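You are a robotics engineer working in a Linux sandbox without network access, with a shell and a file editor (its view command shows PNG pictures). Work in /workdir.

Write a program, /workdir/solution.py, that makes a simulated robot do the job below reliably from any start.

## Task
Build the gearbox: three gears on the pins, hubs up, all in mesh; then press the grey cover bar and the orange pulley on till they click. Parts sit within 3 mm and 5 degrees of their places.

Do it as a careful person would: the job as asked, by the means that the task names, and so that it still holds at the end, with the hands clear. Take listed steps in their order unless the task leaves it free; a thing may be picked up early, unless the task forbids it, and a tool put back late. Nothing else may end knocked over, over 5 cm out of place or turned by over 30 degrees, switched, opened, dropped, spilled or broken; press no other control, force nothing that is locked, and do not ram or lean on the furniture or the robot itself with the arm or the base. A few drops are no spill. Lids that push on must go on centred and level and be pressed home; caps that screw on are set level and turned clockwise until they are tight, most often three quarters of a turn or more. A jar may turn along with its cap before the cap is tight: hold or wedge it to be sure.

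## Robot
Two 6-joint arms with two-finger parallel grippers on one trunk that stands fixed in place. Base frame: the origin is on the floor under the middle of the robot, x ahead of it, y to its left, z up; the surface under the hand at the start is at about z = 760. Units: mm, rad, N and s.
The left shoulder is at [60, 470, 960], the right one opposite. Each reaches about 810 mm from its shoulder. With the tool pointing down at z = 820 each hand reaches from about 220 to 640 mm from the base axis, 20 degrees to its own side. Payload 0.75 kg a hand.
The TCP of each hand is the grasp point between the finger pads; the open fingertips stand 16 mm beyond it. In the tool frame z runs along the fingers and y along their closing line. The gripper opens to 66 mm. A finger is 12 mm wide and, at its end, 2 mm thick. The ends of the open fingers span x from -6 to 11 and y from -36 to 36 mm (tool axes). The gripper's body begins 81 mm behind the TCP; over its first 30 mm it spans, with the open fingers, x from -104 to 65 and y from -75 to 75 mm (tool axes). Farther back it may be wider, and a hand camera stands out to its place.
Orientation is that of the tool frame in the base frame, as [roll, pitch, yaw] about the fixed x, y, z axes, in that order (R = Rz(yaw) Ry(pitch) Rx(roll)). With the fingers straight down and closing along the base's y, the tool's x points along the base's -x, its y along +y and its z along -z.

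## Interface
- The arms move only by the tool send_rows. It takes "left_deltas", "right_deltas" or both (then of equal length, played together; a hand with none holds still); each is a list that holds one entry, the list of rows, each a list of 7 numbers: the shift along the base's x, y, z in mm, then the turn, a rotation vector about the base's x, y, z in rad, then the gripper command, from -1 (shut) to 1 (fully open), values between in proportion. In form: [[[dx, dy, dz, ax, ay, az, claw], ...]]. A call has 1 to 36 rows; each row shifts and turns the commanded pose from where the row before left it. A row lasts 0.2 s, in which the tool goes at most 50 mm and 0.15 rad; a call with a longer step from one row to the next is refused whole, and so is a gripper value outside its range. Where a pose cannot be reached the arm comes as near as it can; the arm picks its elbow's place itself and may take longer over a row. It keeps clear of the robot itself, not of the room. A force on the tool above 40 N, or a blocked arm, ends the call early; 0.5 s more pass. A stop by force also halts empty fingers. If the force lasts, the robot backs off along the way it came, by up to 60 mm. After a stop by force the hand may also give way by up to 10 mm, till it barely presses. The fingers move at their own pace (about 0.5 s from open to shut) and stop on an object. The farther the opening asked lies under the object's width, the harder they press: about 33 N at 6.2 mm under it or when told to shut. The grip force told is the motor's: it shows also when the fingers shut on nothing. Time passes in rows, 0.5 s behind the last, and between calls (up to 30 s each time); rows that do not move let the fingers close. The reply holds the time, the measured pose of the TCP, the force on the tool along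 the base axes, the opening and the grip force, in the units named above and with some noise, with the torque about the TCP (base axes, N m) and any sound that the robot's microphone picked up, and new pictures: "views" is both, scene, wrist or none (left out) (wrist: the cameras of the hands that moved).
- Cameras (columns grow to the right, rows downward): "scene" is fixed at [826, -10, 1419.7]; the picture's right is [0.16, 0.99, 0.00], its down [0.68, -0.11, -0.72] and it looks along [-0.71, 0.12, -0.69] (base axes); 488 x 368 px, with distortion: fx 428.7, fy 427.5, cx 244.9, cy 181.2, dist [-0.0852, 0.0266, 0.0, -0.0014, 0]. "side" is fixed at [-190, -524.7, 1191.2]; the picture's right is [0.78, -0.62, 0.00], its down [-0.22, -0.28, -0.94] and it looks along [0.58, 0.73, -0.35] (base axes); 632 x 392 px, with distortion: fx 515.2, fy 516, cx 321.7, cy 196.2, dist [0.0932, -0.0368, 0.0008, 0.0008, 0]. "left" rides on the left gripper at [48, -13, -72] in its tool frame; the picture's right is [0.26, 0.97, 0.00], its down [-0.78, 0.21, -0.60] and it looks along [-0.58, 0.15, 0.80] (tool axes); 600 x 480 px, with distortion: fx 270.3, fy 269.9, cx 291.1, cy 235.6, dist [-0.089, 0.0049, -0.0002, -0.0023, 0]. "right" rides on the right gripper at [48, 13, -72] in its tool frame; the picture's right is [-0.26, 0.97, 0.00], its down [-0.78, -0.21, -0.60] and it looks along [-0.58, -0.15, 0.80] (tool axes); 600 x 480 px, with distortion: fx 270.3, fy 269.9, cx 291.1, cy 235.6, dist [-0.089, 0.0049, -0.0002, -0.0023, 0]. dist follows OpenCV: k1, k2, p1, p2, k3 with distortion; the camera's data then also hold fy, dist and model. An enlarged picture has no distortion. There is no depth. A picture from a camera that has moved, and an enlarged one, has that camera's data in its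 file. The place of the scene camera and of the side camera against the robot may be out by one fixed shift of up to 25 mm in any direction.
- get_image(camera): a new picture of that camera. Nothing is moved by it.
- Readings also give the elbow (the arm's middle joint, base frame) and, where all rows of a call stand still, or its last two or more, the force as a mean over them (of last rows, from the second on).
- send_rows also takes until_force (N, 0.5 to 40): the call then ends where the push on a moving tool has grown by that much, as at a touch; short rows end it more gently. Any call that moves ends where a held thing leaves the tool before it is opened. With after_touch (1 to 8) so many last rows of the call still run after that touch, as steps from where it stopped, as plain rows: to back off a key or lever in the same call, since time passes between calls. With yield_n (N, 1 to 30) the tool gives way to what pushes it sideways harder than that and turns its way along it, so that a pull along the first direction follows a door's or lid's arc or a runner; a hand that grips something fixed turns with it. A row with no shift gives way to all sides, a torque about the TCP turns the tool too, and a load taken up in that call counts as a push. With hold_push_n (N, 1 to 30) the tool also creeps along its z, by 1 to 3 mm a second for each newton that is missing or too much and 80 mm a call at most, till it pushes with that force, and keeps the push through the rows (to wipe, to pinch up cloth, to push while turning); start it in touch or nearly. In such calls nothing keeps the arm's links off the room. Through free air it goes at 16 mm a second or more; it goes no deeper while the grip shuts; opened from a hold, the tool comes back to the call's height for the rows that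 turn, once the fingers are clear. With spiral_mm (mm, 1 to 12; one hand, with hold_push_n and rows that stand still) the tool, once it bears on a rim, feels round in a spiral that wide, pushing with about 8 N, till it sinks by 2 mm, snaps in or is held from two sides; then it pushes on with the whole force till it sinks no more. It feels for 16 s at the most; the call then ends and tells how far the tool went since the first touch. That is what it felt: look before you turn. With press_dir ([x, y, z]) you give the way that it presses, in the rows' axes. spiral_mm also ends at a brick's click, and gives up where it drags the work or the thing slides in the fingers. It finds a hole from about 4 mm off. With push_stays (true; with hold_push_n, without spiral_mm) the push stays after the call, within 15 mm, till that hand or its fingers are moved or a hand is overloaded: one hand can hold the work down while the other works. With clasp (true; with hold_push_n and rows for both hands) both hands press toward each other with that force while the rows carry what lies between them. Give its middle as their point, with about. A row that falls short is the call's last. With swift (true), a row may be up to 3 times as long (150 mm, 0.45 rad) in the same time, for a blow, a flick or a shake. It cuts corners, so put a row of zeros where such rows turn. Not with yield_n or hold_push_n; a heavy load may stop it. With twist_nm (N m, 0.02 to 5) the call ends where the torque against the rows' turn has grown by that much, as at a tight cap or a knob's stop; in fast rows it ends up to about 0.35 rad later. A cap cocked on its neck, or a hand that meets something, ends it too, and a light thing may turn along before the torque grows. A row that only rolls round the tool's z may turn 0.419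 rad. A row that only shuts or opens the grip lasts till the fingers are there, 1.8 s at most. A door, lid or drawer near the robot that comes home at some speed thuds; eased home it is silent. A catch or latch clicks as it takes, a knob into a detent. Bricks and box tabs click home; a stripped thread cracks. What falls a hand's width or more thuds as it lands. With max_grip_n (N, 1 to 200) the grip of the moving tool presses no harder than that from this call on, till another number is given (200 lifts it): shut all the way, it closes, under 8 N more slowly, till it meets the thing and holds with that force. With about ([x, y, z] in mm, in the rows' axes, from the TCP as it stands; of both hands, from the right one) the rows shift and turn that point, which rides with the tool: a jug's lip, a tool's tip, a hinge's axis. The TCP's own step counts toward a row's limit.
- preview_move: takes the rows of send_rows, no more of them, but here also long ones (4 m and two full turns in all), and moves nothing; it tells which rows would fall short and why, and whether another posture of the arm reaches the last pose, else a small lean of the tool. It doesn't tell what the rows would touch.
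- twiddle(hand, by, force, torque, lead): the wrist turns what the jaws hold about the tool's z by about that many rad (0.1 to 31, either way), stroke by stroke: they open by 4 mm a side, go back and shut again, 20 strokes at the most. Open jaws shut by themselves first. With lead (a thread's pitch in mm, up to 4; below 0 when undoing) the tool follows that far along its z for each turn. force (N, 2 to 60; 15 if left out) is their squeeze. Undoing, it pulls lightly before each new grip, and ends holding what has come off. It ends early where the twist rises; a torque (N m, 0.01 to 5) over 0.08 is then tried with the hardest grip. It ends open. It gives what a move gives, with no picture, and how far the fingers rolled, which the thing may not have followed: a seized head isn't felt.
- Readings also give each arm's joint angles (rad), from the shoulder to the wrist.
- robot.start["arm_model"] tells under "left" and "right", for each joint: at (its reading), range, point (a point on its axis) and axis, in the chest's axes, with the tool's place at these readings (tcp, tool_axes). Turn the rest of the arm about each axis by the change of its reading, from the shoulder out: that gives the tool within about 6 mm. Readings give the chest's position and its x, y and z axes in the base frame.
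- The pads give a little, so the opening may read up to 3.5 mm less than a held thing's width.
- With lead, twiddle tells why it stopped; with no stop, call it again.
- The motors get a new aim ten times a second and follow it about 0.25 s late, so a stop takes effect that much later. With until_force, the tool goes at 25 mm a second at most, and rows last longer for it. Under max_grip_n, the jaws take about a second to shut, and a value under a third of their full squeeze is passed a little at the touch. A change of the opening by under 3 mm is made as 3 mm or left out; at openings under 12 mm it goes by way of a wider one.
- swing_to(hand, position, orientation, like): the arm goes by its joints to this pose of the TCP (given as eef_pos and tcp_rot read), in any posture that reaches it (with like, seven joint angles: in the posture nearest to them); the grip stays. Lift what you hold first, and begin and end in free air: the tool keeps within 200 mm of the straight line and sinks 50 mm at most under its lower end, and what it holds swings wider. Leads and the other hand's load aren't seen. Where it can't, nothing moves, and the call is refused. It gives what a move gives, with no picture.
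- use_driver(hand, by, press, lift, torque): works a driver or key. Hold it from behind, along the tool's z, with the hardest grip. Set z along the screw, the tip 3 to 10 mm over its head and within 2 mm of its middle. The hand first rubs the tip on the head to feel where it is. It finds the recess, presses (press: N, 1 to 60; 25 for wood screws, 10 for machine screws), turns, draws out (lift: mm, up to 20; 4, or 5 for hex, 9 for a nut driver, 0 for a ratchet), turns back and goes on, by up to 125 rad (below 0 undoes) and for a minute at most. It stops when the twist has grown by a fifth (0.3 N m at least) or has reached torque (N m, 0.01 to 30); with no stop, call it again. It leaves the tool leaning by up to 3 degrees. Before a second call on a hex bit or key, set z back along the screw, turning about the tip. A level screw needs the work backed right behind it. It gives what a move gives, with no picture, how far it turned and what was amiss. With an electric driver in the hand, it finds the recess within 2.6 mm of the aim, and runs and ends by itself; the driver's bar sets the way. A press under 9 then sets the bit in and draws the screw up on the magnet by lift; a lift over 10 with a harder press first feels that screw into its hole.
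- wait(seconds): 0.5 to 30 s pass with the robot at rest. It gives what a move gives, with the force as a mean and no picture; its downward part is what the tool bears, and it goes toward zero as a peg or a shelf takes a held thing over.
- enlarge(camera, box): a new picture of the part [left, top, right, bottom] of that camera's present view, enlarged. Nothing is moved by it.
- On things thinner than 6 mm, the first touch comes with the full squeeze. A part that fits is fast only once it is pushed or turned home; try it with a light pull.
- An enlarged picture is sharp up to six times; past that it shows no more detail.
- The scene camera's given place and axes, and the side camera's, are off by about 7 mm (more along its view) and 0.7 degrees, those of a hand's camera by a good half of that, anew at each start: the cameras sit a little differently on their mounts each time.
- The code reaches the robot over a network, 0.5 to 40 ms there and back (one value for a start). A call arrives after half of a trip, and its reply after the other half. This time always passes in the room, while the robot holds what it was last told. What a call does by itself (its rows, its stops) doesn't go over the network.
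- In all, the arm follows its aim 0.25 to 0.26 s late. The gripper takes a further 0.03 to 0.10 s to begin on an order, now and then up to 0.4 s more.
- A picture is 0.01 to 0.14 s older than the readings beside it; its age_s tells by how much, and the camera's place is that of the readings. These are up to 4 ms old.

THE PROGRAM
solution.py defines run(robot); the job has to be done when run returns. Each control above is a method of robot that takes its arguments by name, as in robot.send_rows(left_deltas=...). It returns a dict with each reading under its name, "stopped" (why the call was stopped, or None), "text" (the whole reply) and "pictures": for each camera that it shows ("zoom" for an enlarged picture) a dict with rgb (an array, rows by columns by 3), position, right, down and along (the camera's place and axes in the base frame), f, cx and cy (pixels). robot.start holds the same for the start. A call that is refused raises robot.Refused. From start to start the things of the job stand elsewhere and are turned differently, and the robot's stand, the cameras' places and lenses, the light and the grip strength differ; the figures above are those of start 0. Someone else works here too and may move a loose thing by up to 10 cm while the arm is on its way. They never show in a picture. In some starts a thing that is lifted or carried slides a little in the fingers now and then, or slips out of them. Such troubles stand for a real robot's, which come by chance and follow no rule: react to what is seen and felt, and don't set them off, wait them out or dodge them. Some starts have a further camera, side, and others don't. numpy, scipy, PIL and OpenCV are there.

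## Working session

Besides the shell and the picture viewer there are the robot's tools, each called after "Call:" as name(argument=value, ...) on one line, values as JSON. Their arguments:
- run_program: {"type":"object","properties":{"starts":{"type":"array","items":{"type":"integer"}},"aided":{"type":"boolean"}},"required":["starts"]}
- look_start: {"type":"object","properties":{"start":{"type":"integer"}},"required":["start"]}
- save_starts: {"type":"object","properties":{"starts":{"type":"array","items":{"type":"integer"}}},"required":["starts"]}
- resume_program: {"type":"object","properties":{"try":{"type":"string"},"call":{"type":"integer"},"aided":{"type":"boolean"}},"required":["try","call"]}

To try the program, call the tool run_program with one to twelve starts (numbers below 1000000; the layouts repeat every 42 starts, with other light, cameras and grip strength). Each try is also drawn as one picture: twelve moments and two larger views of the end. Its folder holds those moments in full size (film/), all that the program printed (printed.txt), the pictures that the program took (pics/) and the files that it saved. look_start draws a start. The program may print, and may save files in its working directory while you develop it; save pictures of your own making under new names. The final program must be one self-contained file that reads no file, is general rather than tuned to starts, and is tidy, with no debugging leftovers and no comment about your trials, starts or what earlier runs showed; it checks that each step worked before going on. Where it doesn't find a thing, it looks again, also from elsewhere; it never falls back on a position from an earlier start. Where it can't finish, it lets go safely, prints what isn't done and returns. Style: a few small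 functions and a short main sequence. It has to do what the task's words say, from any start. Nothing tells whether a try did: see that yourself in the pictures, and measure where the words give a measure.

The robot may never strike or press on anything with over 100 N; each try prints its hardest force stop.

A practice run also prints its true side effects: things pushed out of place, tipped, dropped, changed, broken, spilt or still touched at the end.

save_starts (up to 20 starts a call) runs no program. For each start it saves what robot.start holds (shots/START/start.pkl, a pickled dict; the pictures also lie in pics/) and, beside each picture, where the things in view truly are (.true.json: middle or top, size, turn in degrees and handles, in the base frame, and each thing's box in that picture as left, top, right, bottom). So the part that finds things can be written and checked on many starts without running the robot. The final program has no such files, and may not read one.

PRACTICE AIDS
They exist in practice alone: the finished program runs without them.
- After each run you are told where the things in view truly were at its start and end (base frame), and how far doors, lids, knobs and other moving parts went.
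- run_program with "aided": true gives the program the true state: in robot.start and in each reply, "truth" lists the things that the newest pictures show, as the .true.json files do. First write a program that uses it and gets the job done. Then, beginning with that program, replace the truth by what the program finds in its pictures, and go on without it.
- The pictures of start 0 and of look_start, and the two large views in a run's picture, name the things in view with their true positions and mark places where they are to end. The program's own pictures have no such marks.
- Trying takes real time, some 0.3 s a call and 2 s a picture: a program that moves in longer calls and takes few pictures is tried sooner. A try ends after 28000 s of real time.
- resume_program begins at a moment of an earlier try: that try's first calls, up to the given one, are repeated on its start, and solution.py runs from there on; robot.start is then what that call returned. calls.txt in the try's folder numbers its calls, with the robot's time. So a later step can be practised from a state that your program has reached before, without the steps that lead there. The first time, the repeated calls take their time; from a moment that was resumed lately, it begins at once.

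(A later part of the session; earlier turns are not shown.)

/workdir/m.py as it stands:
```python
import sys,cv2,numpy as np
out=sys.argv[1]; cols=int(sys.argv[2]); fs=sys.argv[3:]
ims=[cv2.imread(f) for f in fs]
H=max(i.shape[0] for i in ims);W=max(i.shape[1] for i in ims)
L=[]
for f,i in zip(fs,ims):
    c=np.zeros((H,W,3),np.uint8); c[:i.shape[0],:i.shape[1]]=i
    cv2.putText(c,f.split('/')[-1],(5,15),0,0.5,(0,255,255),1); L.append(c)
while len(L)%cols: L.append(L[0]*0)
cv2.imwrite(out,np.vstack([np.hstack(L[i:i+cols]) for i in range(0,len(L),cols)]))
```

View /workdir/v/a.png

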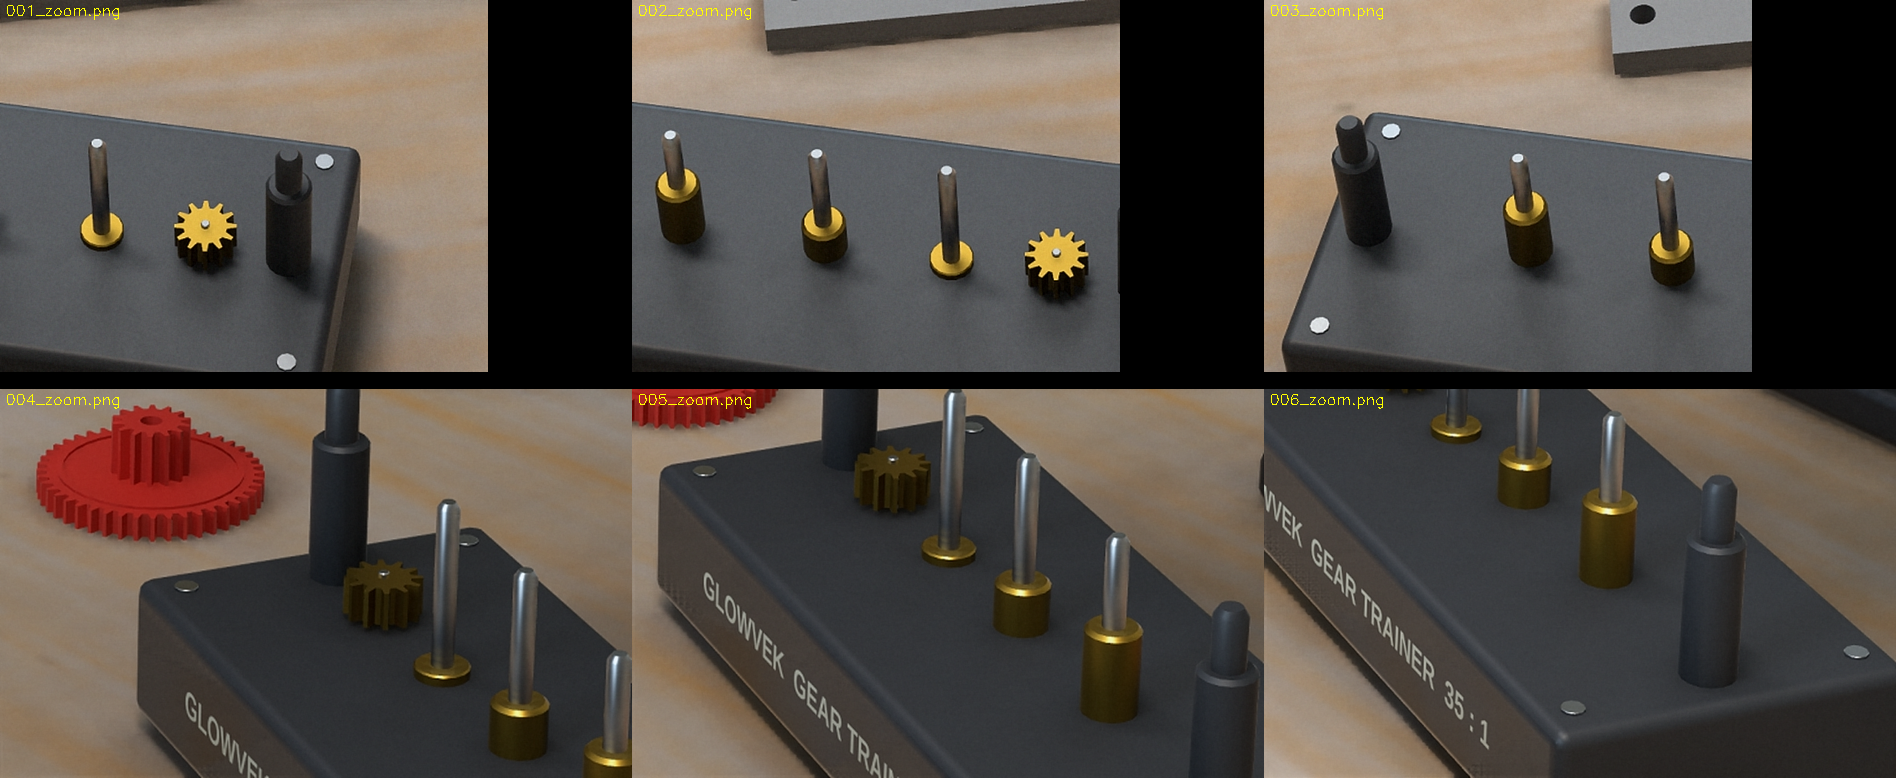

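View /workdir/v/b.png

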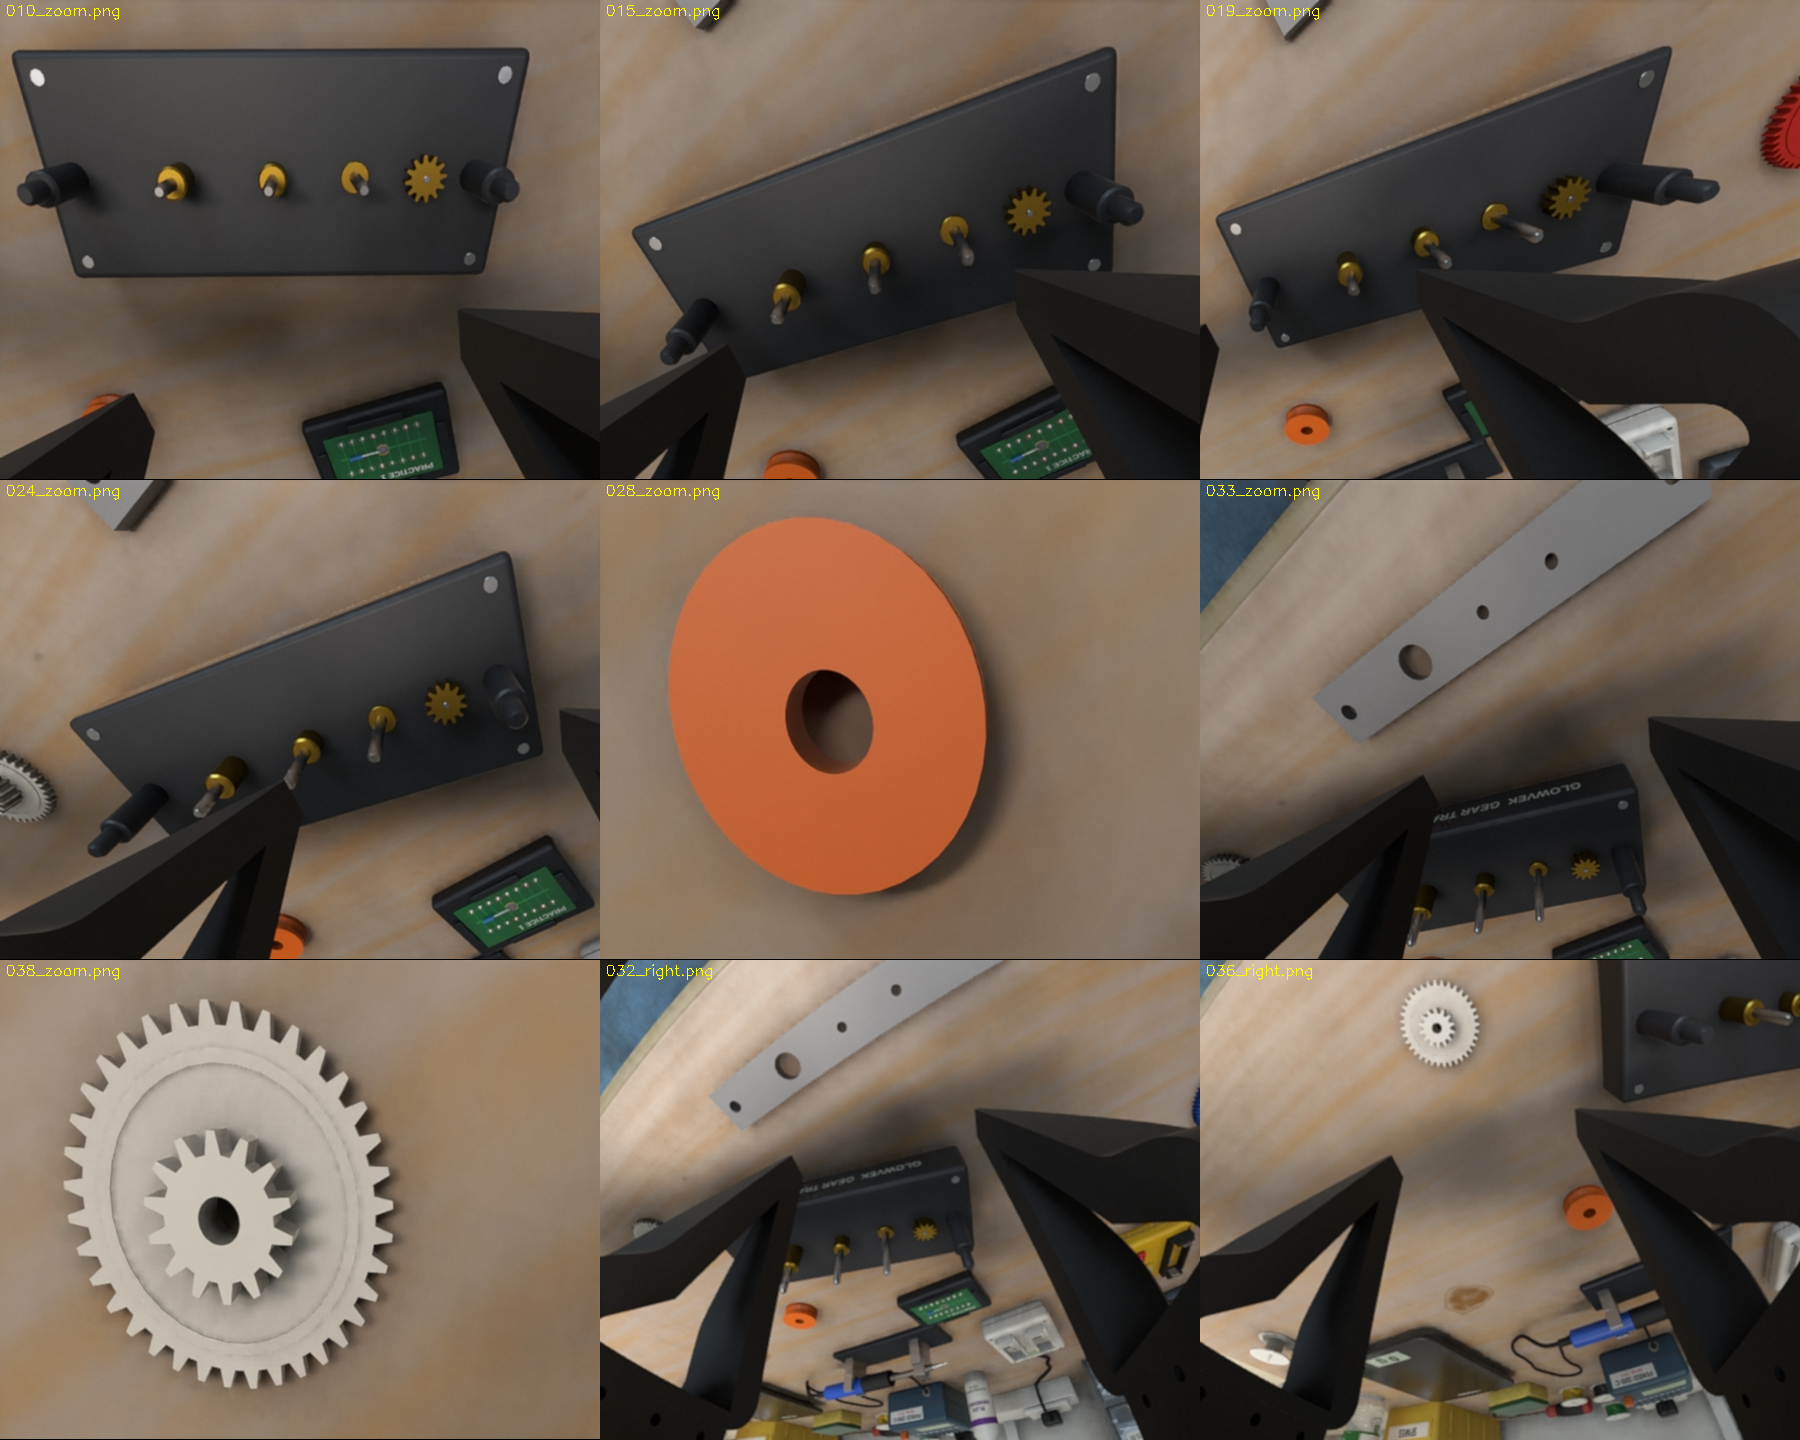

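```bash
cd /workdir; mkdir -p dev; cat > dev/ba0.py <<'E'
import json,numpy as np
from scipy.spatial.transform import Rotation as Rot
from scipy.optimize import least_squares
def cam(n):
    c=json.load(open(f'runs/005_start0/pics/{n}_zoom.json'));return c
# local x toward blue end ; local y = z cross x. yaw -108 -> x=(-.31,-.95), y=(.95,-.31)
obs={'010':dict(sBn=(37,77),sAn=(505,75),sBp=(88,262),sAp=(469,258),p3=(159,191),p2=(269,193),p1=(364,190),pin=(426,179)),
'015':dict(sBn=(55,243),sAn=(492,82),sAp=(494,264),p3=(177,317),p2=(274,287),p1=(367,259),pin=(430,213)),
'019':dict(sBn=(36,229),sAn=(447,78),sBp=(85,338),sAp=(406,247),p3=(154,289),p2=(246,262),p1=(338,236),pin=(370,199)),
'001':dict(sAn=(324,161),sAp=(286,361),p1=(97,143),c1=(102,229),pin=(205,224),A=(288,156)),
'002':dict(p3=(38,134),p2=(185,154),p1=(314,171),pin=(424,253),c1=(319,257),c2=(193,221),c3=(46,182)),
'003':dict(B=(85,122),sBn=(126,131),sBp=(55,325),p3=(254,158),p2=(400,177)),
'004':dict(sAn=(186,197),sAp=(468,151),pin=(384,184),p1=(448,113),p2=(525,182),p3=(619,265)),
'005':dict(sAn=(72,82),sAp=(341,38),pin=(260,70),p2=(395,67),p3=(486,147),B=(598,216)),
'006':dict(p3=(349,25),B=(454,90),sBn=(309,318),sBp=(592,263))}
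grp={'010':0,'015':1,'019':2,'001':3,'002':3,'003':3,'004':4,'005':4,'006':4}
names='sx sy sz x1 x2 x3 xp z1 z2 z3 zp c1 c2 c3 xA xB'.split()
g0=[76,28,26,-30,-3,28,-53,60,60,60,34,28,35,42,-72,72]
Rb=Rot.from_euler('z',-108,degrees=True);tb=np.array([349,6,760.])
def res(x):
    g=dict(zip(names,x));r=[]
    P=dict(sAn=(-g['sx'],-g['sy'],g['sz']),sAp=(-g['sx'],g['sy'],g['sz']),sBn=(g['sx'],-g['sy'],g['sz']),sBp=(g['sx'],g['sy'],g['sz']),
      p1=(g['x1'],0,g['z1']),p2=(g['x2'],0,g['z2']),p3=(g['x3'],0,g['z3']),pin=(g['xp'],0,g['zp']),c1=(g['x1'],0,g['c1']),c2=(g['x2'],0,g['c2']),c3=(g['x3'],0,g['c3']),A=(g['xA'],0,68),B=(g['xB'],0,68))
    for n,o in obs.items():
        c=cam(n);e=x[len(names)+6*grp[n]:][:6]
        M=np.array([c['right'],c['down'],c['along']])
        for k,uv in o.items():
            q=M@(Rot.from_rotvec(e[:3]).apply(Rb.apply(P[k]))+tb+e[3:]-c['position'])
            r+=[c['cx']+c['f']*q[0]/q[2]-uv[0],c['cy']+c['f']*q[1]/q[2]-uv[1]]
    r+=[(g['sx']-77)*10]
    r+=list(x[len(names):]*np.tile([1,1,1,.01,.01,.01],5))
    return r
s=least_squares(res,np.r_[g0,np.zeros(30)])
print({k:round(v,2) for k,v in zip(names,s.x)});print(np.std(s.fun));e=s.x[len(names):].reshape(5,6);e[:,:3]*=57.3;print(e.round(1))
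E
python3 dev/ba0.py; cat runs/005_start0/pics/010_zoom.json
```

```text
{'sx': np.float64(77.0), 'sy': np.float64(28.69), 'sz': np.float64(29.93), 'x1': np.float64(-28.84), 'x2': np.float64(0.71), 'x3': np.float64(34.63), 'xp': np.float64(-53.44), 'z1': np.float64(62.96), 'z2': np.float64(62.81), 'z3': np.float64(62.79), 'zp': np.float64(38.21), 'c1': np.float64(31.14), 'c2': np.float64(38.44), 'c3': np.float64(45.84), 'xA': np.float64(-72.91), 'xB': np.float64(73.47)}
0.5067963978207308
[[ -0.6   1.4   3.4  -6.1  -8.1  -3.9]
 [ -0.7   0.9   3.1  -4.4  -5.4  -4. ]
 [ -0.6   0.5   3.   -6.1  -3.2  -4. ]
 [ -0.4  -0.4  -0.4  -5.6 -13.3 -11.8]
 [ -0.4   0.1  -0.3  25.8   8.6  -3.3]]
{"position": [329.0, 15.6, 987.0], "right": [0.2564, 0.9665, -0.0047], "down": [0.7769, -0.2032, 0.5958], "along": [0.575, -0.1564, -0.803], "f": 470.7, "cx": 308.8, "cy": 463.4, "age_s": 0.02}
```

```bash
cd /workdir; cat > dev/kin.py <<'E'
import numpy as np, pickle, cv2
from scipy.spatial.transform import Rotation as Rot
J6=[0,1,3,4,5,6]
def rv(w): return cv2.Rodrigues(np.asarray(w,float))[0]
def logr(R): return Rot.from_matrix(R).as_rotvec()
def pose(R,p):
    T=np.eye(4);T[:3,:3]=R;T[:3,3]=p;return T
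def toolR(yaw,lean):
    return rv([0,0,yaw])@rv([0,-lean,0])@np.diag([-1.,1,-1])
class Kin:
    def __init__(s,st,h):
        m=st['arm_model'][h];c=np.array([0,0,960.])
        s.at=np.array(m['at'])[J6];s.pt=np.array(m['point'])[J6]+c;s.ax=np.array(m['axis'])[J6]
        s.ax/=np.linalg.norm(s.ax,axis=1)[:,None]
        s.rng=np.array(m['range'])[J6]
        s.T0=pose(Rot.from_matrix(np.array(m['tool_axes']).T).as_matrix(),np.array(m['tcp'])+c)
    def fk(s,q,jac=False):
        T=np.eye(4);A=[];P=[]
        for a,p,d in zip(s.ax,s.pt,q-s.at):
            A.append(T[:3,:3]@a);P.append(T[:3,:3]@p+T[:3,3])
            R=rv(a*d);T=T@pose(R,p-R@p)
        T=T@s.T0
        if not jac:return T
        A=np.array(A);return T,np.vstack([np.cross(A,T[:3,3]-np.array(P)).T,A.T])
    def ik(s,G,q):
        q=q.copy()
        for i in range(60):
            T,J=s.fk(q,True)
            e=np.r_[G[:3,3]-T[:3,3],200*logr(G[:3,:3]@T[:3,:3].T)];J[3:]*=200
            if np.abs(e).max()<1e-3:break
            d=np.linalg.solve(J.T@J+4*np.eye(6),J.T@e);q+=d/max(1,np.abs(d).max()/.3)
        return q
def readT(o,h): return pose(Rot.from_euler('xyz',o[h+'_tcp_rot']).as_matrix(),o[h+'_eef_pos'])
E
cat > dev/exp_common.py <<'E'
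LOG=[]
class Arm:
    def __init__(s,robot,h):
        s.r=robot;s.h=h;s.k=Kin(robot.start,h);s.upd(robot.start,'start');s.C=s.T.copy();s.g=1
    def upd(s,o,tag=''):
        s.o=o;s.T=readT(o,s.h);s.q=np.array(o[s.h+'_joint angles'])[J6]
        LOG.append(dict(tag=tag,h=s.h,C=getattr(s,'C',s.T).copy(),o={k:v for k,v in o.items() if k!='pictures'}))
    def go(s,G,g=None,step=30,still=0,tag='',**k):
        if g is not None:s.g=g
        d=G[:3,3]-s.C[:3,3];w=logr(G[:3,:3]@s.C[:3,:3].T)
        n=int(max(np.linalg.norm(d)/step,np.linalg.norm(w)/0.12))+1
        o=s.r.send_rows(**{s.h+'_deltas':[[list(d/n)+list(w/n)+[s.g]]*n+[[0]*6+[s.g]]*still]},**k)
        s.C=G.copy();s.upd(o,tag)
        if o['stopped'] or 'out of reach' in o['text']:print(tag,o['stopped'],o['text'][-300:])
        return o
def zoom(robot,cam,box,tag=''):
    o=robot.enlarge(camera=cam,box=box);LOG.append(dict(tag=tag,pic=o['pictures']['zoom'],o={k:v for k,v in o.items() if k!='pictures'}));return o['pictures']['zoom']
def save(): pickle.dump(LOG,open('log.pkl','wb'))
E
cat dev/kin.py dev/exp_common.py > solution.py; cat >> solution.py <<'E'
def run(robot):
    st=robot.start
    for h,sg in [('left',1),('right',-1)]:
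        A=Arm(robot,h)
        A.go(pose(toolR(-sg*1.0,-0.2),[330,sg*330,880]))
        for g in [1,0.3,-0.3,-0.6,-1]:
            A.go(A.C,g=g,still=3)
            zoom(robot,h,[0,0,600,480],f'finger {h}')
            zoom(robot,h,[160,60,420,268],f'fingerz {h}')
        A.go(pose(toolR(-sg*0.8,0),[330,sg*230,950]),g=1)
    A.go(pose(toolR(0.9,0.35),[375,30,900]),still=3,tag='base')
    zoom(robot,h,[100,0,500,320],'base')
    q0=A.k.ik(A.C,A.q);print(q0,A.q)
    for j in range(6):
        st=[.005,.005,.005,.01,.01,.01][j]
        for i,m in enumerate([0,2,4,6,5,4,3,2,1,0,-1,-2,-3,-4,-5,-6,-5,-4,-3,-2,-1,0,1,2]):
            q=q0.copy();q[j]+=m*st
            A.go(A.k.fk(q),tag=f'ramp {j}')
            if i in (3,9,15,21):zoom(robot,h,[100,0,500,320],f'rampz {j}')
    save()
E
```

```text
(no output)
```

Call:
run_program(starts=[0])

```text
start 0: the program ran to its end; ended at 137 s after 204 calls; force stops 0; side effects: none; picture: runs/006_start0/film.png
truly, at the start (base frame, mm): gearbox base middle [349.0, 6.0, 794.0], turned -108.0 degrees; white gear middle [283.0, -140.0, 768.0], turned 37.0 degrees; red gear middle [411.0, 170.0, 768.0], turned 39.0 degrees; blue gear middle [408.0, 276.0, 776.0], turned 179.0 degrees; cover bar middle [255.0, 77.0, 764.0], turned -92.0 degrees; pulley middle [433.0, -122.0, 766.0], turned 89.0 degrees; green practice board middle [495.0, 15.0, 774.0], turned -90.0 degrees; steel board holder middle [495.0, 15.0, 767.0], turned -90.0 degrees; soldering iron middle [561.0, -105.0, 799.0], turned -90.0 degrees; soldering iron rest middle [560.0, -90.0, 783.0], turned -90.0 degrees; tester contact spring middle [521.0, 232.0, 785.0], slid to -0.0 (shut 0.0, open 2.0); first bay contact spring middle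 [576.0, 80.0, 791.0], slid to -0.0 (shut 0.0, open 2.0); test button middle [526.0, 188.0, 780.0], slid to -0.0 (shut 0.0, open 2.0); yellow battery tester middle [545.0, 205.0, 774.0], turned -94.0 degrees; white battery charger middle [620.0, 65.0, 777.0], turned -88.0 degrees; yellow bell button middle [552.0, 373.0, 779.0], slid to -0.0 (shut 0.0, open 2.0)
truly, at the end (base frame, mm): gearbox base middle [349.0, 6.0, 794.0], turned -108.0 degrees; white gear middle [283.0, -140.0, 768.0], turned 37.0 degrees; red gear middle [411.0, 170.0, 768.0], turned 39.0 degrees; blue gear middle [408.0, 276.0, 776.0], turned 179.0 degrees; cover bar middle [255.0, 77.0, 764.0], turned -92.0 degrees; pulley middle [433.0, -122.0, 766.0], turned 89.0 degrees; green practice board middle [495.0, 15.0, 774.0], turned -90.0 degrees; steel board holder middle [495.0, 15.0, 767.0], turned -90.0 degrees; first bay contact spring middle [576.0, 80.0, 791.0], slid to -0.0 (shut 0.0, open 2.0); test button middle [526.0, 188.0, 780.0], slid to -0.0 (shut 0.0, open 2.0); tester contact spring middle [521.0, 232.0, 785.0], slid to -0.0 (shut 0.0, open 2.0); soldering iron rest middle [560.0, -90.0, 783.0], turned -90.0 degrees; soldering iron middle [561.0, -105.0, 799.0], turned -90.0 degrees; yellow battery tester middle [545.0, 205.0, 774.0], turned -94.0 degrees; white battery charger middle [620.0, 65.0, 777.0], turned -88.0 degrees; yellow bell button middle [552.0, 373.0, 779.0], slid to -0.0 (shut 0.0, open 2.0)
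truly, parts that move: tester contact spring slides from 0 (shut) to 2 (open) mm: -0 at the start, -0 to -0 on the way, -0 at the end; first bay contact spring slides from 0 (shut) to 2 (open) mm: -0 at the start, -0 to -0 on the way, -0 at the end; test button slides from 0 (shut) to 2 (open) mm: -0 at the start, -0 to -0 on the way, -0 at the end; yellow bell button slides from 0 (shut) to 2 (open) mm: -0 at the start, -0 to -0 on the way, -0 at the end; servo dial turns from 0 (shut) to 180 (open) degrees: 0 at the start, 0 to 0 on the way, 0 at the end; motor switch slides from 0 (shut) to 12 (open) mm: 0 at the start, 0 to 0 on the way, 0 at the end; board power switch slides from 0 (shut) to 12 (open) mm: 0 at the start, 0 to 0 on the way, 0 at the end; kitchen scale tare button slides from 0 (shut) to 2 (open) mm: -0 at the start, -0 to -0 on the way, -0 at the end
[ 1.02270724  0.6637846   1.14910735 -0.05046687  0.98232491  0.14270748] [ 1.011  0.661  1.15  -0.024  0.998  0.115]
```

```bash
cd /workdir; ls runs/006_start0 | head; python3 -c "import matplotlib; print(matplotlib.__version__)"; cat > dev/an1.py <<'E'
import sys;sys.path.insert(0,'dev')
from kin import *
np.set_printoptions(suppress=True,linewidth=200,precision=1)
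L=pickle.load(open('runs/006_start0/log.pkl','rb'));st=pickle.load(open('shots/0/start.pkl','rb'))
k=Kin(st,'right')
for j in range(6):
    E=[e for e in L if e['tag']==f'ramp {j}']
    rows=[]
    for e in E:
        o=e['o'];q=np.array(o['right_joint angles'])[J6];qc=k.ik(e['C'],q);T=readT(o,'right');qm=k.ik(T,q)
        _,J=k.fk(q,True);J[:3]/=1000
        tau=J.T@np.r_[o['right_contact_force'],o['right_torque']]
        rows.append([qc[j]*1e3,qm[j]*1e3,(qc-qm)[j]*1e3,tau[j]*100,np.abs(q-qm).max()*1e3])
    r=np.array(rows);r[:,:2]-=r[0,0]
    print(j);print(r.T)
print(E[-1]['o']['text'])
E
python3 dev/an1.py
```

```text
calls.txt
film
film.png
log.pkl
pics
printed.txt
solution.py
0
[[  0.   10.   20.   30.   25.   20.   15.   10.    5.    0.   -5.  -10.  -15.  -20.  -25.  -30.  -25.  -20.  -15.  -10.   -5.    0.    5.   10. ]
 [-11.3  -3.6   8.1  21.   21.3  19.4  11.5   8.8   1.9  -1.1  -6.8 -12.5 -15.8 -20.1 -24.5 -30.1 -30.2 -30.9 -25.1 -18.6 -15.8 -10.4  -3.9  -1.4]
 [ 11.3  13.6  11.9   9.    3.7   0.6   3.5   1.2   3.1   1.1   1.8   2.5   0.8   0.1  -0.5   0.1   5.2  10.9  10.1   8.6  10.8  10.4   8.9  11.4]
 [-68.5 -13.9  15.4  83.4  13.2  34.2  11.2  15.7   8.7  22.8 -10.7 -37.4   8.6 -14.9 -36.8  16.2 -18.6  47.7 -34.1 -65.2  18.8 -37.4 -36.2 -28.3]
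 [  0.8   1.3   2.1   0.6   1.4   2.2   2.5   2.7   2.    1.4   1.2   2.1   2.    1.7   1.7   1.8   2.5   3.3   2.2   2.    1.1   2.7   1.1   1.5]]
1
[[   0.    10.    20.    30.    25.    20.    15.    10.     5.    -0.    -5.   -10.   -15.   -20.   -25.   -30.   -25.   -20.   -15.   -10.    -5.    -0.     5.    10. ]
 [   2.1    3.    13.1   23.5   24.2   24.1   25.2   23.4   23.2   22.4   16.9   15.2    9.6   10.3    1.7    0.7   -1.6   -2.1   -1.9   -1.3   -1.9   -2.     2.1    2.7]
 [  -2.1    7.     6.9    6.5    0.8   -4.1  -10.2  -13.4  -18.2  -22.4  -21.9  -25.2  -24.6  -30.3  -26.7  -30.7  -23.4  -17.9  -13.1   -8.7   -3.1    2.     2.9    7.3]
 [ -42.8  -63.9  -70.4  -37.9  -29.7  -40.1  -40.1   29.8   58.1  204.    84.4  113.9  166.8  222.7  101.3  203.2   83.4  -27.9  122.3 -124.9  -39.5 -168.1  -19.7 -168.2]
 [   1.1    1.4    1.5    1.6    0.6    0.5    2.3    0.9    1.     2.7    1.4    1.2    2.3    1.8    1.2    2.2    1.2    3.1    1.4    1.9    2.4    2.1    2.1    1.2]]
2
[[   0.    10.    20.    30.    25.    20.    15.    10.     5.     0.    -5.   -10.   -15.   -20.   -25.   -30.   -25.   -20.   -15.   -10.    -5.    -0.     5.    10. ]
 [   6.    16.1   27.4   36.1   33.6   30.3   26.9   22.9   16.9    7.7    7.    -9.4  -13.9  -13.4  -23.4  -24.2  -22.4  -22.4  -15.4  -11.2   -2.9    2.4    6.1   10. ]
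 [  -6.    -6.1   -7.4   -6.1   -8.6  -10.3  -11.9  -12.9  -11.9   -7.7  -12.    -0.6   -1.1   -6.6   -1.6   -5.8   -2.6    2.4    0.4    1.2   -2.1   -2.4   -1.1    0. ]
 [-147.5 -229.6 -194.1 -188.3  234.9  -28.3  259.5  113.2  225.7  -69.6  247.2  284.8  313.5  262.7  121.8   94.1 -148.4 -146.7 -172.8 -191.  -152.  -216.2 -181.4 -118.6]
 [   3.     2.2    1.4    2.6    2.3    1.3    1.1    1.7    2.3    2.2    1.2    1.8    2.5    1.     1.7    2.3    2.7    2.7    1.5    1.2    1.1    1.6    1.6    2.3]]
3
[[  0.   20.   40.   60.   50.   40.   30.   20.   10.   -0.  -10.  -20.  -30.  -40.  -50.  -60.  -50.  -40.  -30.  -20.  -10.   -0.   10.   20. ]
 [ 26.7  37.3  56.3  76.3  76.6  71.4  50.7  47.5  35.3  34.   24.   15.2  -1.7  -9.3 -23.  -28.  -25.  -15.5  -4.8   5.2  16.1  24.6  30.8  40.9]
 [-26.7 -17.3 -16.3 -16.3 -26.6 -31.4 -20.7 -27.5 -25.3 -34.  -34.  -35.2 -28.3 -30.7 -27.  -32.  -25.  -24.5 -25.2 -25.2 -26.1 -24.6 -20.8 -20.9]
 [ -1.6   4.2 -26.9 -11.1  13.8   3.6   8.6   0.8  16.7  14.4  -0.8  -1.  -11.7   5.2   4.5   4.1  -5.4   5.6  -4.8  -0.1  19.1  -4.5  -8.4   6.4]
 [  1.5   1.5   1.2   1.6   2.5   1.5   2.5   1.3   1.2   2.2   2.1   1.9   2.    2.1   0.9   0.9   1.2   0.9   1.4   1.5   1.7   1.9   1.4   1.6]]
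4
[[   0.    20.    40.    60.    50.    40.    30.    20.    10.    -0.   -10.   -20.   -30.   -40.   -50.   -60.   -50.   -40.   -30.   -20.   -10.     0.    10.    20. ]
 [   0.4   17.4   34.5   56.1   51.2   48.7   37.3   22.7   22.6    7.3   -3.   -16.6  -19.6  -33.9  -37.4  -46.5  -41.1  -41.1  -30.   -18.7   -8.9   -1.9    8.1   18.9]
 [  -0.4    2.6    5.5    3.9   -1.2   -8.7   -7.3   -2.7  -12.6   -7.3   -7.    -3.4  -10.4   -6.1  -12.6  -13.5   -8.9    1.1   -0.    -1.3   -1.1    1.9    1.9    1.1]
 [ -42.6 -113.5  -61.7  -56.1  -90.7   54.4   32.3  -19.1  114.7   87.3   61.7  -40.4   68.1   34.4   83.   128.7  147.8   26.4   78.9  -25.   -34.6  -17.     8.1  -12.3]
 [   1.8    1.8    2.2    0.5    0.9    2.1    1.6    1.4    0.9    0.5    0.9    1.2    1.     1.     1.1    3.2    1.1    2.5    2.6    1.4    1.     0.9    1.8    2.8]]
5
[[  0.   20.   40.   60.   50.   40.   30.   20.   10.   -0.  -10.  -20.  -30.  -40.  -50.  -60.  -50.  -40.  -30.  -20.  -10.    0.   10.   20. ]
 [-19.7  -5.7   9.5  35.8  34.   25.2  16.5  12.9  -0.2 -13.9 -23.6 -33.6 -34.7 -48.4 -58.4 -76.2 -76.3 -75.6 -61.7 -49.4 -36.9 -26.7 -13.5 -11.2]
 [ 19.7  25.7  30.5  24.2  16.   14.8  13.5   7.1  10.2  13.9  13.6  13.6   4.7   8.4   8.4  16.2  26.3  35.6  31.7  29.4  26.9  26.7  23.5  31.2]
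 [ -2.1  -8.1  -7.5  -9.6   8.9  11.5   6.5   6.3   7.5   8.7  14.3   9.1  10.   11.1   7.4  14.   -0.5 -11.2  -3.7  -2.3 -11.2  -7.7  -4.9  -7.2]
 [  1.9   2.5   1.8   1.5   3.3   0.5   0.8   3.4   1.5   2.1   1.4   1.1   2.    3.7   1.8   1.5   1.9   1.7   1.4   2.4   2.5   2.8   2.2   1.8]]
t: 136.9
left_eef_pos: [329.8, 233.5, 949.4]
left_tcp_rot: [-3.124, -0.008, 2.339]
left_contact_force: [-0.5, 0.1, -0.1]
left_torque: [-0.02, 0.03, 0.02]
left_width: 65.9
left_gripper_force: 0.1
left_joint angles: [0.71, 0.068, 0.0, 1.864, 0.017, 1.22, -0.099]
left_elbow: [121.1, 418.1, 1255.1]
right_eef_pos: [373.5, 29.5, 895.6]
right_tcp_rot: [3.117, 0.337, -2.253]
right_contact_force: [1.6, 1.3, 1.3]
right_torque: [0.01, -0.03, 0.07]
right_width: 65.9
right_gripper_force: 0.0
right_joint angles: [1.016, 0.67, 0.0, 1.152, -0.023, 0.984, 0.133]
right_elbow: [183.0, -272.2, 1158.1]
right joints allow a turn about the tool's z of: [2.793, -3.142]
chest position: [0.0, -0.2, 960.0]
chest axes: [[1.0, 0.0, 0.0], [0.0, 1.0, 0.0], [0.0, 0.0, 1.0]]Traceback (most recent call last):
  File "<string>", line 1, in <module>
    import matplotlib; print(matplotlib.__version__)
    ^^^^^^^^^^^^^^^^^
ModuleNotFoundError: No module named 'matplotlib'
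```

```bash
cd /workdir; cat > dev/an2.py <<'E'
import sys;sys.path.insert(0,'dev')
from kin import *
np.set_printoptions(suppress=True,linewidth=200,precision=1)
L=pickle.load(open('runs/006_start0/log.pkl','rb'));st=pickle.load(open('shots/0/start.pkl','rb'))
k=Kin(st,'right')
for j in [0,5]:
    E=[e for e in L if e['tag'] in (f'ramp {j}',f'rampz {j}')]
    for e in E:
        o=e['o'];q=np.array(o['right_joint angles'])[J6];T=readT(o,'right');qm=k.ik(T,q)
        if 'C' in e:C=e['C']
        qc=k.ik(C,q)
        print(e['tag'],o['t'],((qc-q)*1e3).round(0),((qm-q)*1e3).round(1),(T[:3,3]-C[:3,3]),(k.fk(q)[:3,3]-T[:3,3]))
E
python3 dev/an2.py
```

```text
ramp 0 28.0 [ 11.   1.   1. -26. -16.  28.] [-0.6 -0.4  0.8  0.2  0.2  0. ] [ 0.4 -3.7 -0.4] [-0.2  0.4  0.1]
ramp 0 28.8 [ 14.   1.   1. -26. -20.  24.] [ 0.1  0.4 -1.3 -1.2  0.6  1.2] [ 1.6 -4.8 -0.4] [-0.2 -0.1 -0.2]
ramp 0 29.5 [ 12.   1.  -1. -26.  -6.  23.] [-0.2  0.5 -2.1  1.6  0.9 -0.8] [ 1.6 -2.1 -0. ] [-0.1 -0.4 -0.4]
ramp 0 30.4 [  9.   1.  -1. -24.  -8.  19.] [-0.3 -0.3 -0.6  0.3  0.4 -0.2] [ 0.2 -2.  -0.2] [-0.1 -0.  -0.3]Traceback (most recent call last):
  File "/workdir/dev/an2.py", line 9, in <module>
    o=e['o'];q=np.array(o['right_joint angles'])[J6];T=readT(o,'right');qm=k.ik(T,q)
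                        ~^^^^^^^^^^^^^^^^^^^^^^
KeyError: 'right_joint angles'
```

```bash
cd /workdir; python3 - <<'E'
import pickle
L=pickle.load(open('runs/006_start0/log.pkl','rb'))
print([e for e in L if e['tag']=='rampz 0'][0]['o'])
E
sed -i "s/in (f'ramp {j}',f'rampz {j}')/in (f'ramp {j}',)/" dev/an2.py; python3 dev/an2.py; cat runs/006_start0/calls.txt | sed -n 40,50p
```

```text
{'stopped': None, 'text': '1.28 times; it has an f, cx and cy of its own', '1.28 times; it has an f, cx and cy of its own': ''}
ramp 0 28.0 [ 11.   1.   1. -26. -16.  28.] [-0.6 -0.4  0.8  0.2  0.2  0. ] [ 0.4 -3.7 -0.4] [-0.2  0.4  0.1]
ramp 0 28.8 [ 14.   1.   1. -26. -20.  24.] [ 0.1  0.4 -1.3 -1.2  0.6  1.2] [ 1.6 -4.8 -0.4] [-0.2 -0.1 -0.2]
ramp 0 29.5 [ 12.   1.  -1. -26.  -6.  23.] [-0.2  0.5 -2.1  1.6  0.9 -0.8] [ 1.6 -2.1 -0. ] [-0.1 -0.4 -0.4]
ramp 0 30.4 [  9.   1.  -1. -24.  -8.  19.] [-0.3 -0.3 -0.6  0.3  0.4 -0.2] [ 0.2 -2.  -0.2] [-0.1 -0.  -0.3]
ramp 0 31.1 [  4.   1.  -1. -24.  -4.  19.] [ 0.  -0.8  1.4 -0.4 -1.   0.5] [-2.1 -0.  -0.2] [ 0.   0.1 -0.1]
ramp 0 31.9 [  1.   1.  -1. -24.  -8.  21.] [ 0.1  1.2 -2.2 -1.4  0.7  1.3] [-3.6  0.6 -0.5] [-0.3 -0.2 -0. ]
ramp 0 32.6 [  5.   1.  -1. -24.  -9.  21.] [ 1.2  0.3 -0.3 -1.7 -0.1  2.5] [-2.4 -0.7 -0.6] [ 0.3 -0.3  0. ]
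ramp 0 33.4 [  2.   1.  -1. -24.  -8.  21.] [ 0.5  1.9 -2.7 -1.2  0.6  0.5] [-3.3  0.6 -0.7] [-0.2 -0.5  0.2]
ramp 0 34.1 [  3.   1.  -1. -26.  -4.  21.] [-0.4 -0.   1.4  0.9 -2.  -1.6] [-2.8  0.6 -0.6] [-0.1  0.   0.3]
ramp 0 34.9 [  2.   1.  -1. -26.  -8.  21.] [ 0.6  0.5  0.5 -1.3 -1.4  0.6] [-3.8  0.5 -0.9] [ 0.1 -0.2  0.4]
ramp 0 35.7 [  2.   1.  -1. -26.  -8.  21.] [-0.1  1.2 -0.8 -1.  -0.9 -0.2] [-3.4  0.5 -0.9] [-0.3 -0.1  0.4]
ramp 0 36.4 [  2.  -1.  -1. -26.  -4.  21.] [-0.8 -2.   1.3  1.1 -2.  -2.1] [-3.1  0.9 -0.6] [-0.3  0.  -0.8]
ramp 0 37.2 [  1.  -1.   1. -26.  -9.  21.] [-0.1 -0.2  0.4 -1.5  0.4  2. ] [-4.   0.6 -1.1] [-0.2  0.3  0. ]
ramp 0 37.9 [ -1.  -1.   1. -26. -11.  21.] [-1.4  0.2  1.7 -0.6 -0.4  0.3] [-4.7  0.4 -1.9] [-0.6  0.8  0.7]
ramp 0 38.7 [ -0.  -1.   1. -24.  -9.  21.] [ 0.2  0.3  1.7  1.3 -0.5 -0. ] [-4.8  0.9 -1.8] [0.5 0.1 0.7]
ramp 0 39.4 [ -0.  -1.   1. -26.  -6.  21.] [-0.4  0.1  1.5 -1.8 -1.1  1.8] [-4.   1.3 -1.4] [-0.3  0.5  0.5]
ramp 0 40.2 [  5.  -3.   1. -26.  -6.  21.] [-0.5 -2.   2.5 -1.8 -1.9  1.7] [-1.5 -0.5 -1.6] [-0.4  0.5 -0.4]
ramp 0 41.0 [ 10.  -3.   1. -24.  -6.  17.] [-1.2 -1.3  1.   2.7  0.5 -3.3] [ 0.9 -2.2 -1.7] [-0.   0.4 -0.3]
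ramp 0 41.8 [ 11.  -3.  -3. -26.  -2.  17.] [ 0.6 -2.2  1.4 -2.1 -1.7  0.8] [ 0.9 -2.1 -2.3] [-0.  -0.1 -0.9]
ramp 0 42.5 [  9.  -3.  -3. -26.  -8.  17.] [ 0.1 -1.  -0.2 -2.  -0.2  0.5] [-0.4 -2.5 -2.9] [-0.3  0.  -0.7]
ramp 0 43.3 [ 11.  -3.  -3. -26.  -8.  17.] [-0.1 -0.7 -1.1  0.1  0.2  0.1] [ 0.5 -2.9 -2.8] [-0.2 -0.2 -0.8]
ramp 0 44.0 [ 11.  -3.  -3. -24.  -8.  17.] [ 0.3 -2.4  2.7  0.3 -1.7 -0.4] [ 0.3 -3.4 -3. ] [ 0.3  0.1 -0.6]
ramp 0 44.9 [  9.  -3.  -3. -20.  -6.  17.] [-0.1 -1.1  0.4 -0.2 -0.2  0.6] [ 0.5 -2.8 -2.9] [-0.1  0.  -0.5]
ramp 0 45.6 [ 12.  -3.  -3. -22.  -8.  17.] [ 0.3 -1.3  0.5  0.7 -0.5 -1.5] [ 1.2 -3.6 -3. ] [ 0.2 -0.2 -0.6]
ramp 5 119.5 [  7.  -4.  -5. -24. -11.  21.] [ 0.2  1.  -0.7 -1.9 -0.4  1. ] [-1.7 -3.  -5.4] [-0.3 -0.1  0.3]
ramp 5 120.2 [  7.  -4.  -5. -24.  -8.  27.] [ 0.4 -0.   1.1 -1.2 -2.5  1. ] [-1.6 -2.4 -5.1] [-0.1 -0.2  0.2]
ramp 5 121.1 [  7.  -4.  -5. -24.  -1.  29.] [ 0.1  0.3  0.  -0.4 -0.3 -1.8] [-1.  -1.4 -4.6] [-0.  -0.   0.2]
ramp 5 121.8 [  7.  -4.  -5. -24.  -9.  23.] [-0.1  0.7 -0.5  0.   0.1 -1.5] [-1.7 -2.7 -5.2] [-0.1 -0.   0.2]
ramp 5 122.6 [  7.  -4.  -5. -22.  -8.  13.] [-0.4  0.5 -0.1  1.3 -1.  -3.3] [-1.3 -2.6 -5.1] [-0.1 -0.1  0.2]
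ramp 5 123.4 [  7.  -4.  -5. -22.  -8.  15.] [-0.2  0.5 -0.1  0.4 -0.5 -0.1] [-1.3 -2.7 -5.1] [-0.1 -0.   0.2]
ramp 5 124.1 [  7.  -4.  -5. -22.  -8.  14.] [ 0.1  0.6 -0.8 -0.6  0.4  0.2] [-1.3 -2.7 -5. ] [-0.1 -0.   0.1]
ramp 5 124.8 [  7.  -4.  -5. -22.  -8.   4.] [-0.5  0.8 -1.1  1.6  0.3 -3.4] [-1.3 -2.6 -5. ] [-0.1 -0.1  0.1]
ramp 5 125.6 [  7.  -4.  -3. -22.  -9.  12.] [ 0.3  1.5 -0.7 -0.8  0.9  1.5] [-1.3 -2.5 -4.9] [0.1 0.  0.7]
ramp 5 126.3 [  7.  -4.  -3. -22.  -9.  14.] [ 0.   0.4  1.5 -0.3 -2.1 -0.2] [-1.2 -2.5 -4.9] [-0.   0.   0.7]
ramp 5 127.1 [  7.  -4.  -3. -22.  -9.  14.] [ 0.   0.7  0.6  0.  -1.4  0.1] [-1.2 -2.4 -4.8] [-0.  -0.1  0.6]
ramp 5 127.9 [  7.  -4.  -3. -22.  -9.  13.] [ 0.2  0.9  0.4 -0.5 -1.1 -0.8] [-1.2 -2.4 -4.8] [-0.  -0.1  0.6]
ramp 5 128.6 [  7.  -4.  -3. -22.  -9.   7.] [ 0.2  1.2 -0.2 -0.1 -0.9  2. ] [-1.2 -2.3 -4.8] [-0.  -0.2  0.6]
ramp 5 129.4 [  7.  -6.  -3. -22.  -9.   5.] [-0.3 -1.  -0.3  1.5 -0.7 -3.7] [-1.2 -2.3 -4.7] [-0.1 -0.3 -0.7]
ramp 5 130.1 [  5.  -4.  -3. -22.  -8.   7.] [-1.8  1.5 -1.1  0.   0.8 -1.7] [-1.2 -2.2 -4.7] [-0.9  0.5  0.5]
ramp 5 130.9 [  7.  -4.  -3. -26.  -9.  17.] [ 0.7  1.5 -0.6 -0.   1.   0.5] [-2.2 -2.  -5. ] [ 0.4 -0.1  0.7]
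ramp 5 131.7 [  7.  -4.  -3. -27. -13.  27.] [ 0.8  1.9 -1.5 -0.7  1.5  0.4] [-2.6 -2.5 -5.2] [ 0.3 -0.2  0.7]
ramp 5 132.4 [  7.  -4.  -3. -27. -15.  37.] [ 0.9  1.6 -1.7  0.  -0.1  1.1] [-2.8 -2.4 -5. ] [ 0.3 -0.6  0.4]
ramp 5 133.2 [  7.  -6.  -3. -27. -13.  33.] [ 0.4 -0.9 -0.5  1.4  0.1  1. ] [-2.7 -2.4 -5. ] [ 0.3 -0.4 -0.7]
ramp 5 133.9 [  7.  -6.  -1. -27. -13.  30.] [ 0.8 -0.  -0.6  0.4  2.4  0.3] [-2.7 -2.3 -4.9] [ 0.6 -0.  -0.1]
ramp 5 134.7 [  7.  -6.  -1. -27. -13.  28.] [ 0.9 -0.2 -0.6  0.1  2.5  0.8] [-2.7 -2.3 -4.8] [ 0.6 -0.  -0.2]
ramp 5 135.4 [  7.  -6.  -1. -27. -11.  28.] [ 0.3 -2.   2.8  1.1 -1.5  1. ] [-2.4 -2.1 -4.6] [ 0.5  0.1 -0.3]
ramp 5 136.2 [  7.  -6.  -1. -27.  -6.  26.] [ 1.1 -0.3  0.6 -1.  -1.   2.2] [-1.8 -0.9 -4.5] [ 0.4 -0.3 -0. ]
ramp 5 136.9 [  7.  -6.  -3. -27.  -2.  30.] [ 0.2 -0.  -1.7  1.8  0.6 -1.5] [-1.5 -0.5 -4.4] [ 0.2 -0.5 -0.6]
40 30.4 s send_rows
41 30.4 s enlarge
42 31.1 s send_rows
43 31.9 s send_rows
44 32.6 s send_rows
45 33.4 s send_rows
46 34.1 s send_rows
47 34.9 s send_rows
48 34.9 s enlarge
49 35.7 s send_rows
50 36.4 s send_rows
```

```bash
cd /workdir; ls runs/006_start0/pics | grep png | tr '\n' ' '; F=$(ls runs/006_start0/pics/*zoom*.png); python3 m.py v/a.png 4 $(echo "$F" | sed -n '1,2p;5,6p;9,12p;15,16p;19,20p')
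```

```text
000_left.png 000_right.png 000_scene.png 000_side.png 003_zoom.png 004_zoom.png 007_zoom.png 008_zoom.png 010_zoom.png 011_zoom.png 013_zoom.png 014_zoom.png 017_zoom.png 018_zoom.png 023_zoom.png 024_zoom.png 026_zoom.png 027_zoom.png 029_zoom.png 030_zoom.png 032_zoom.png 033_zoom.png 036_zoom.png 037_zoom.png 040_zoom.png 046_zoom.png 054_zoom.png 062_zoom.png 070_zoom.png 077_zoom.png 085_zoom.png 093_zoom.png 101_zoom.png 109_zoom.png 117_zoom.png 125_zoom.png 132_zoom.png 140_zoom.png 148_zoom.png 156_zoom.png 164_zoom.png 172_zoom.png 179_zoom.png 187_zoom.png 195_zoom.png 203_zoom.png 210_zoom.png 218_zoom.png 226_zoom.png 
```

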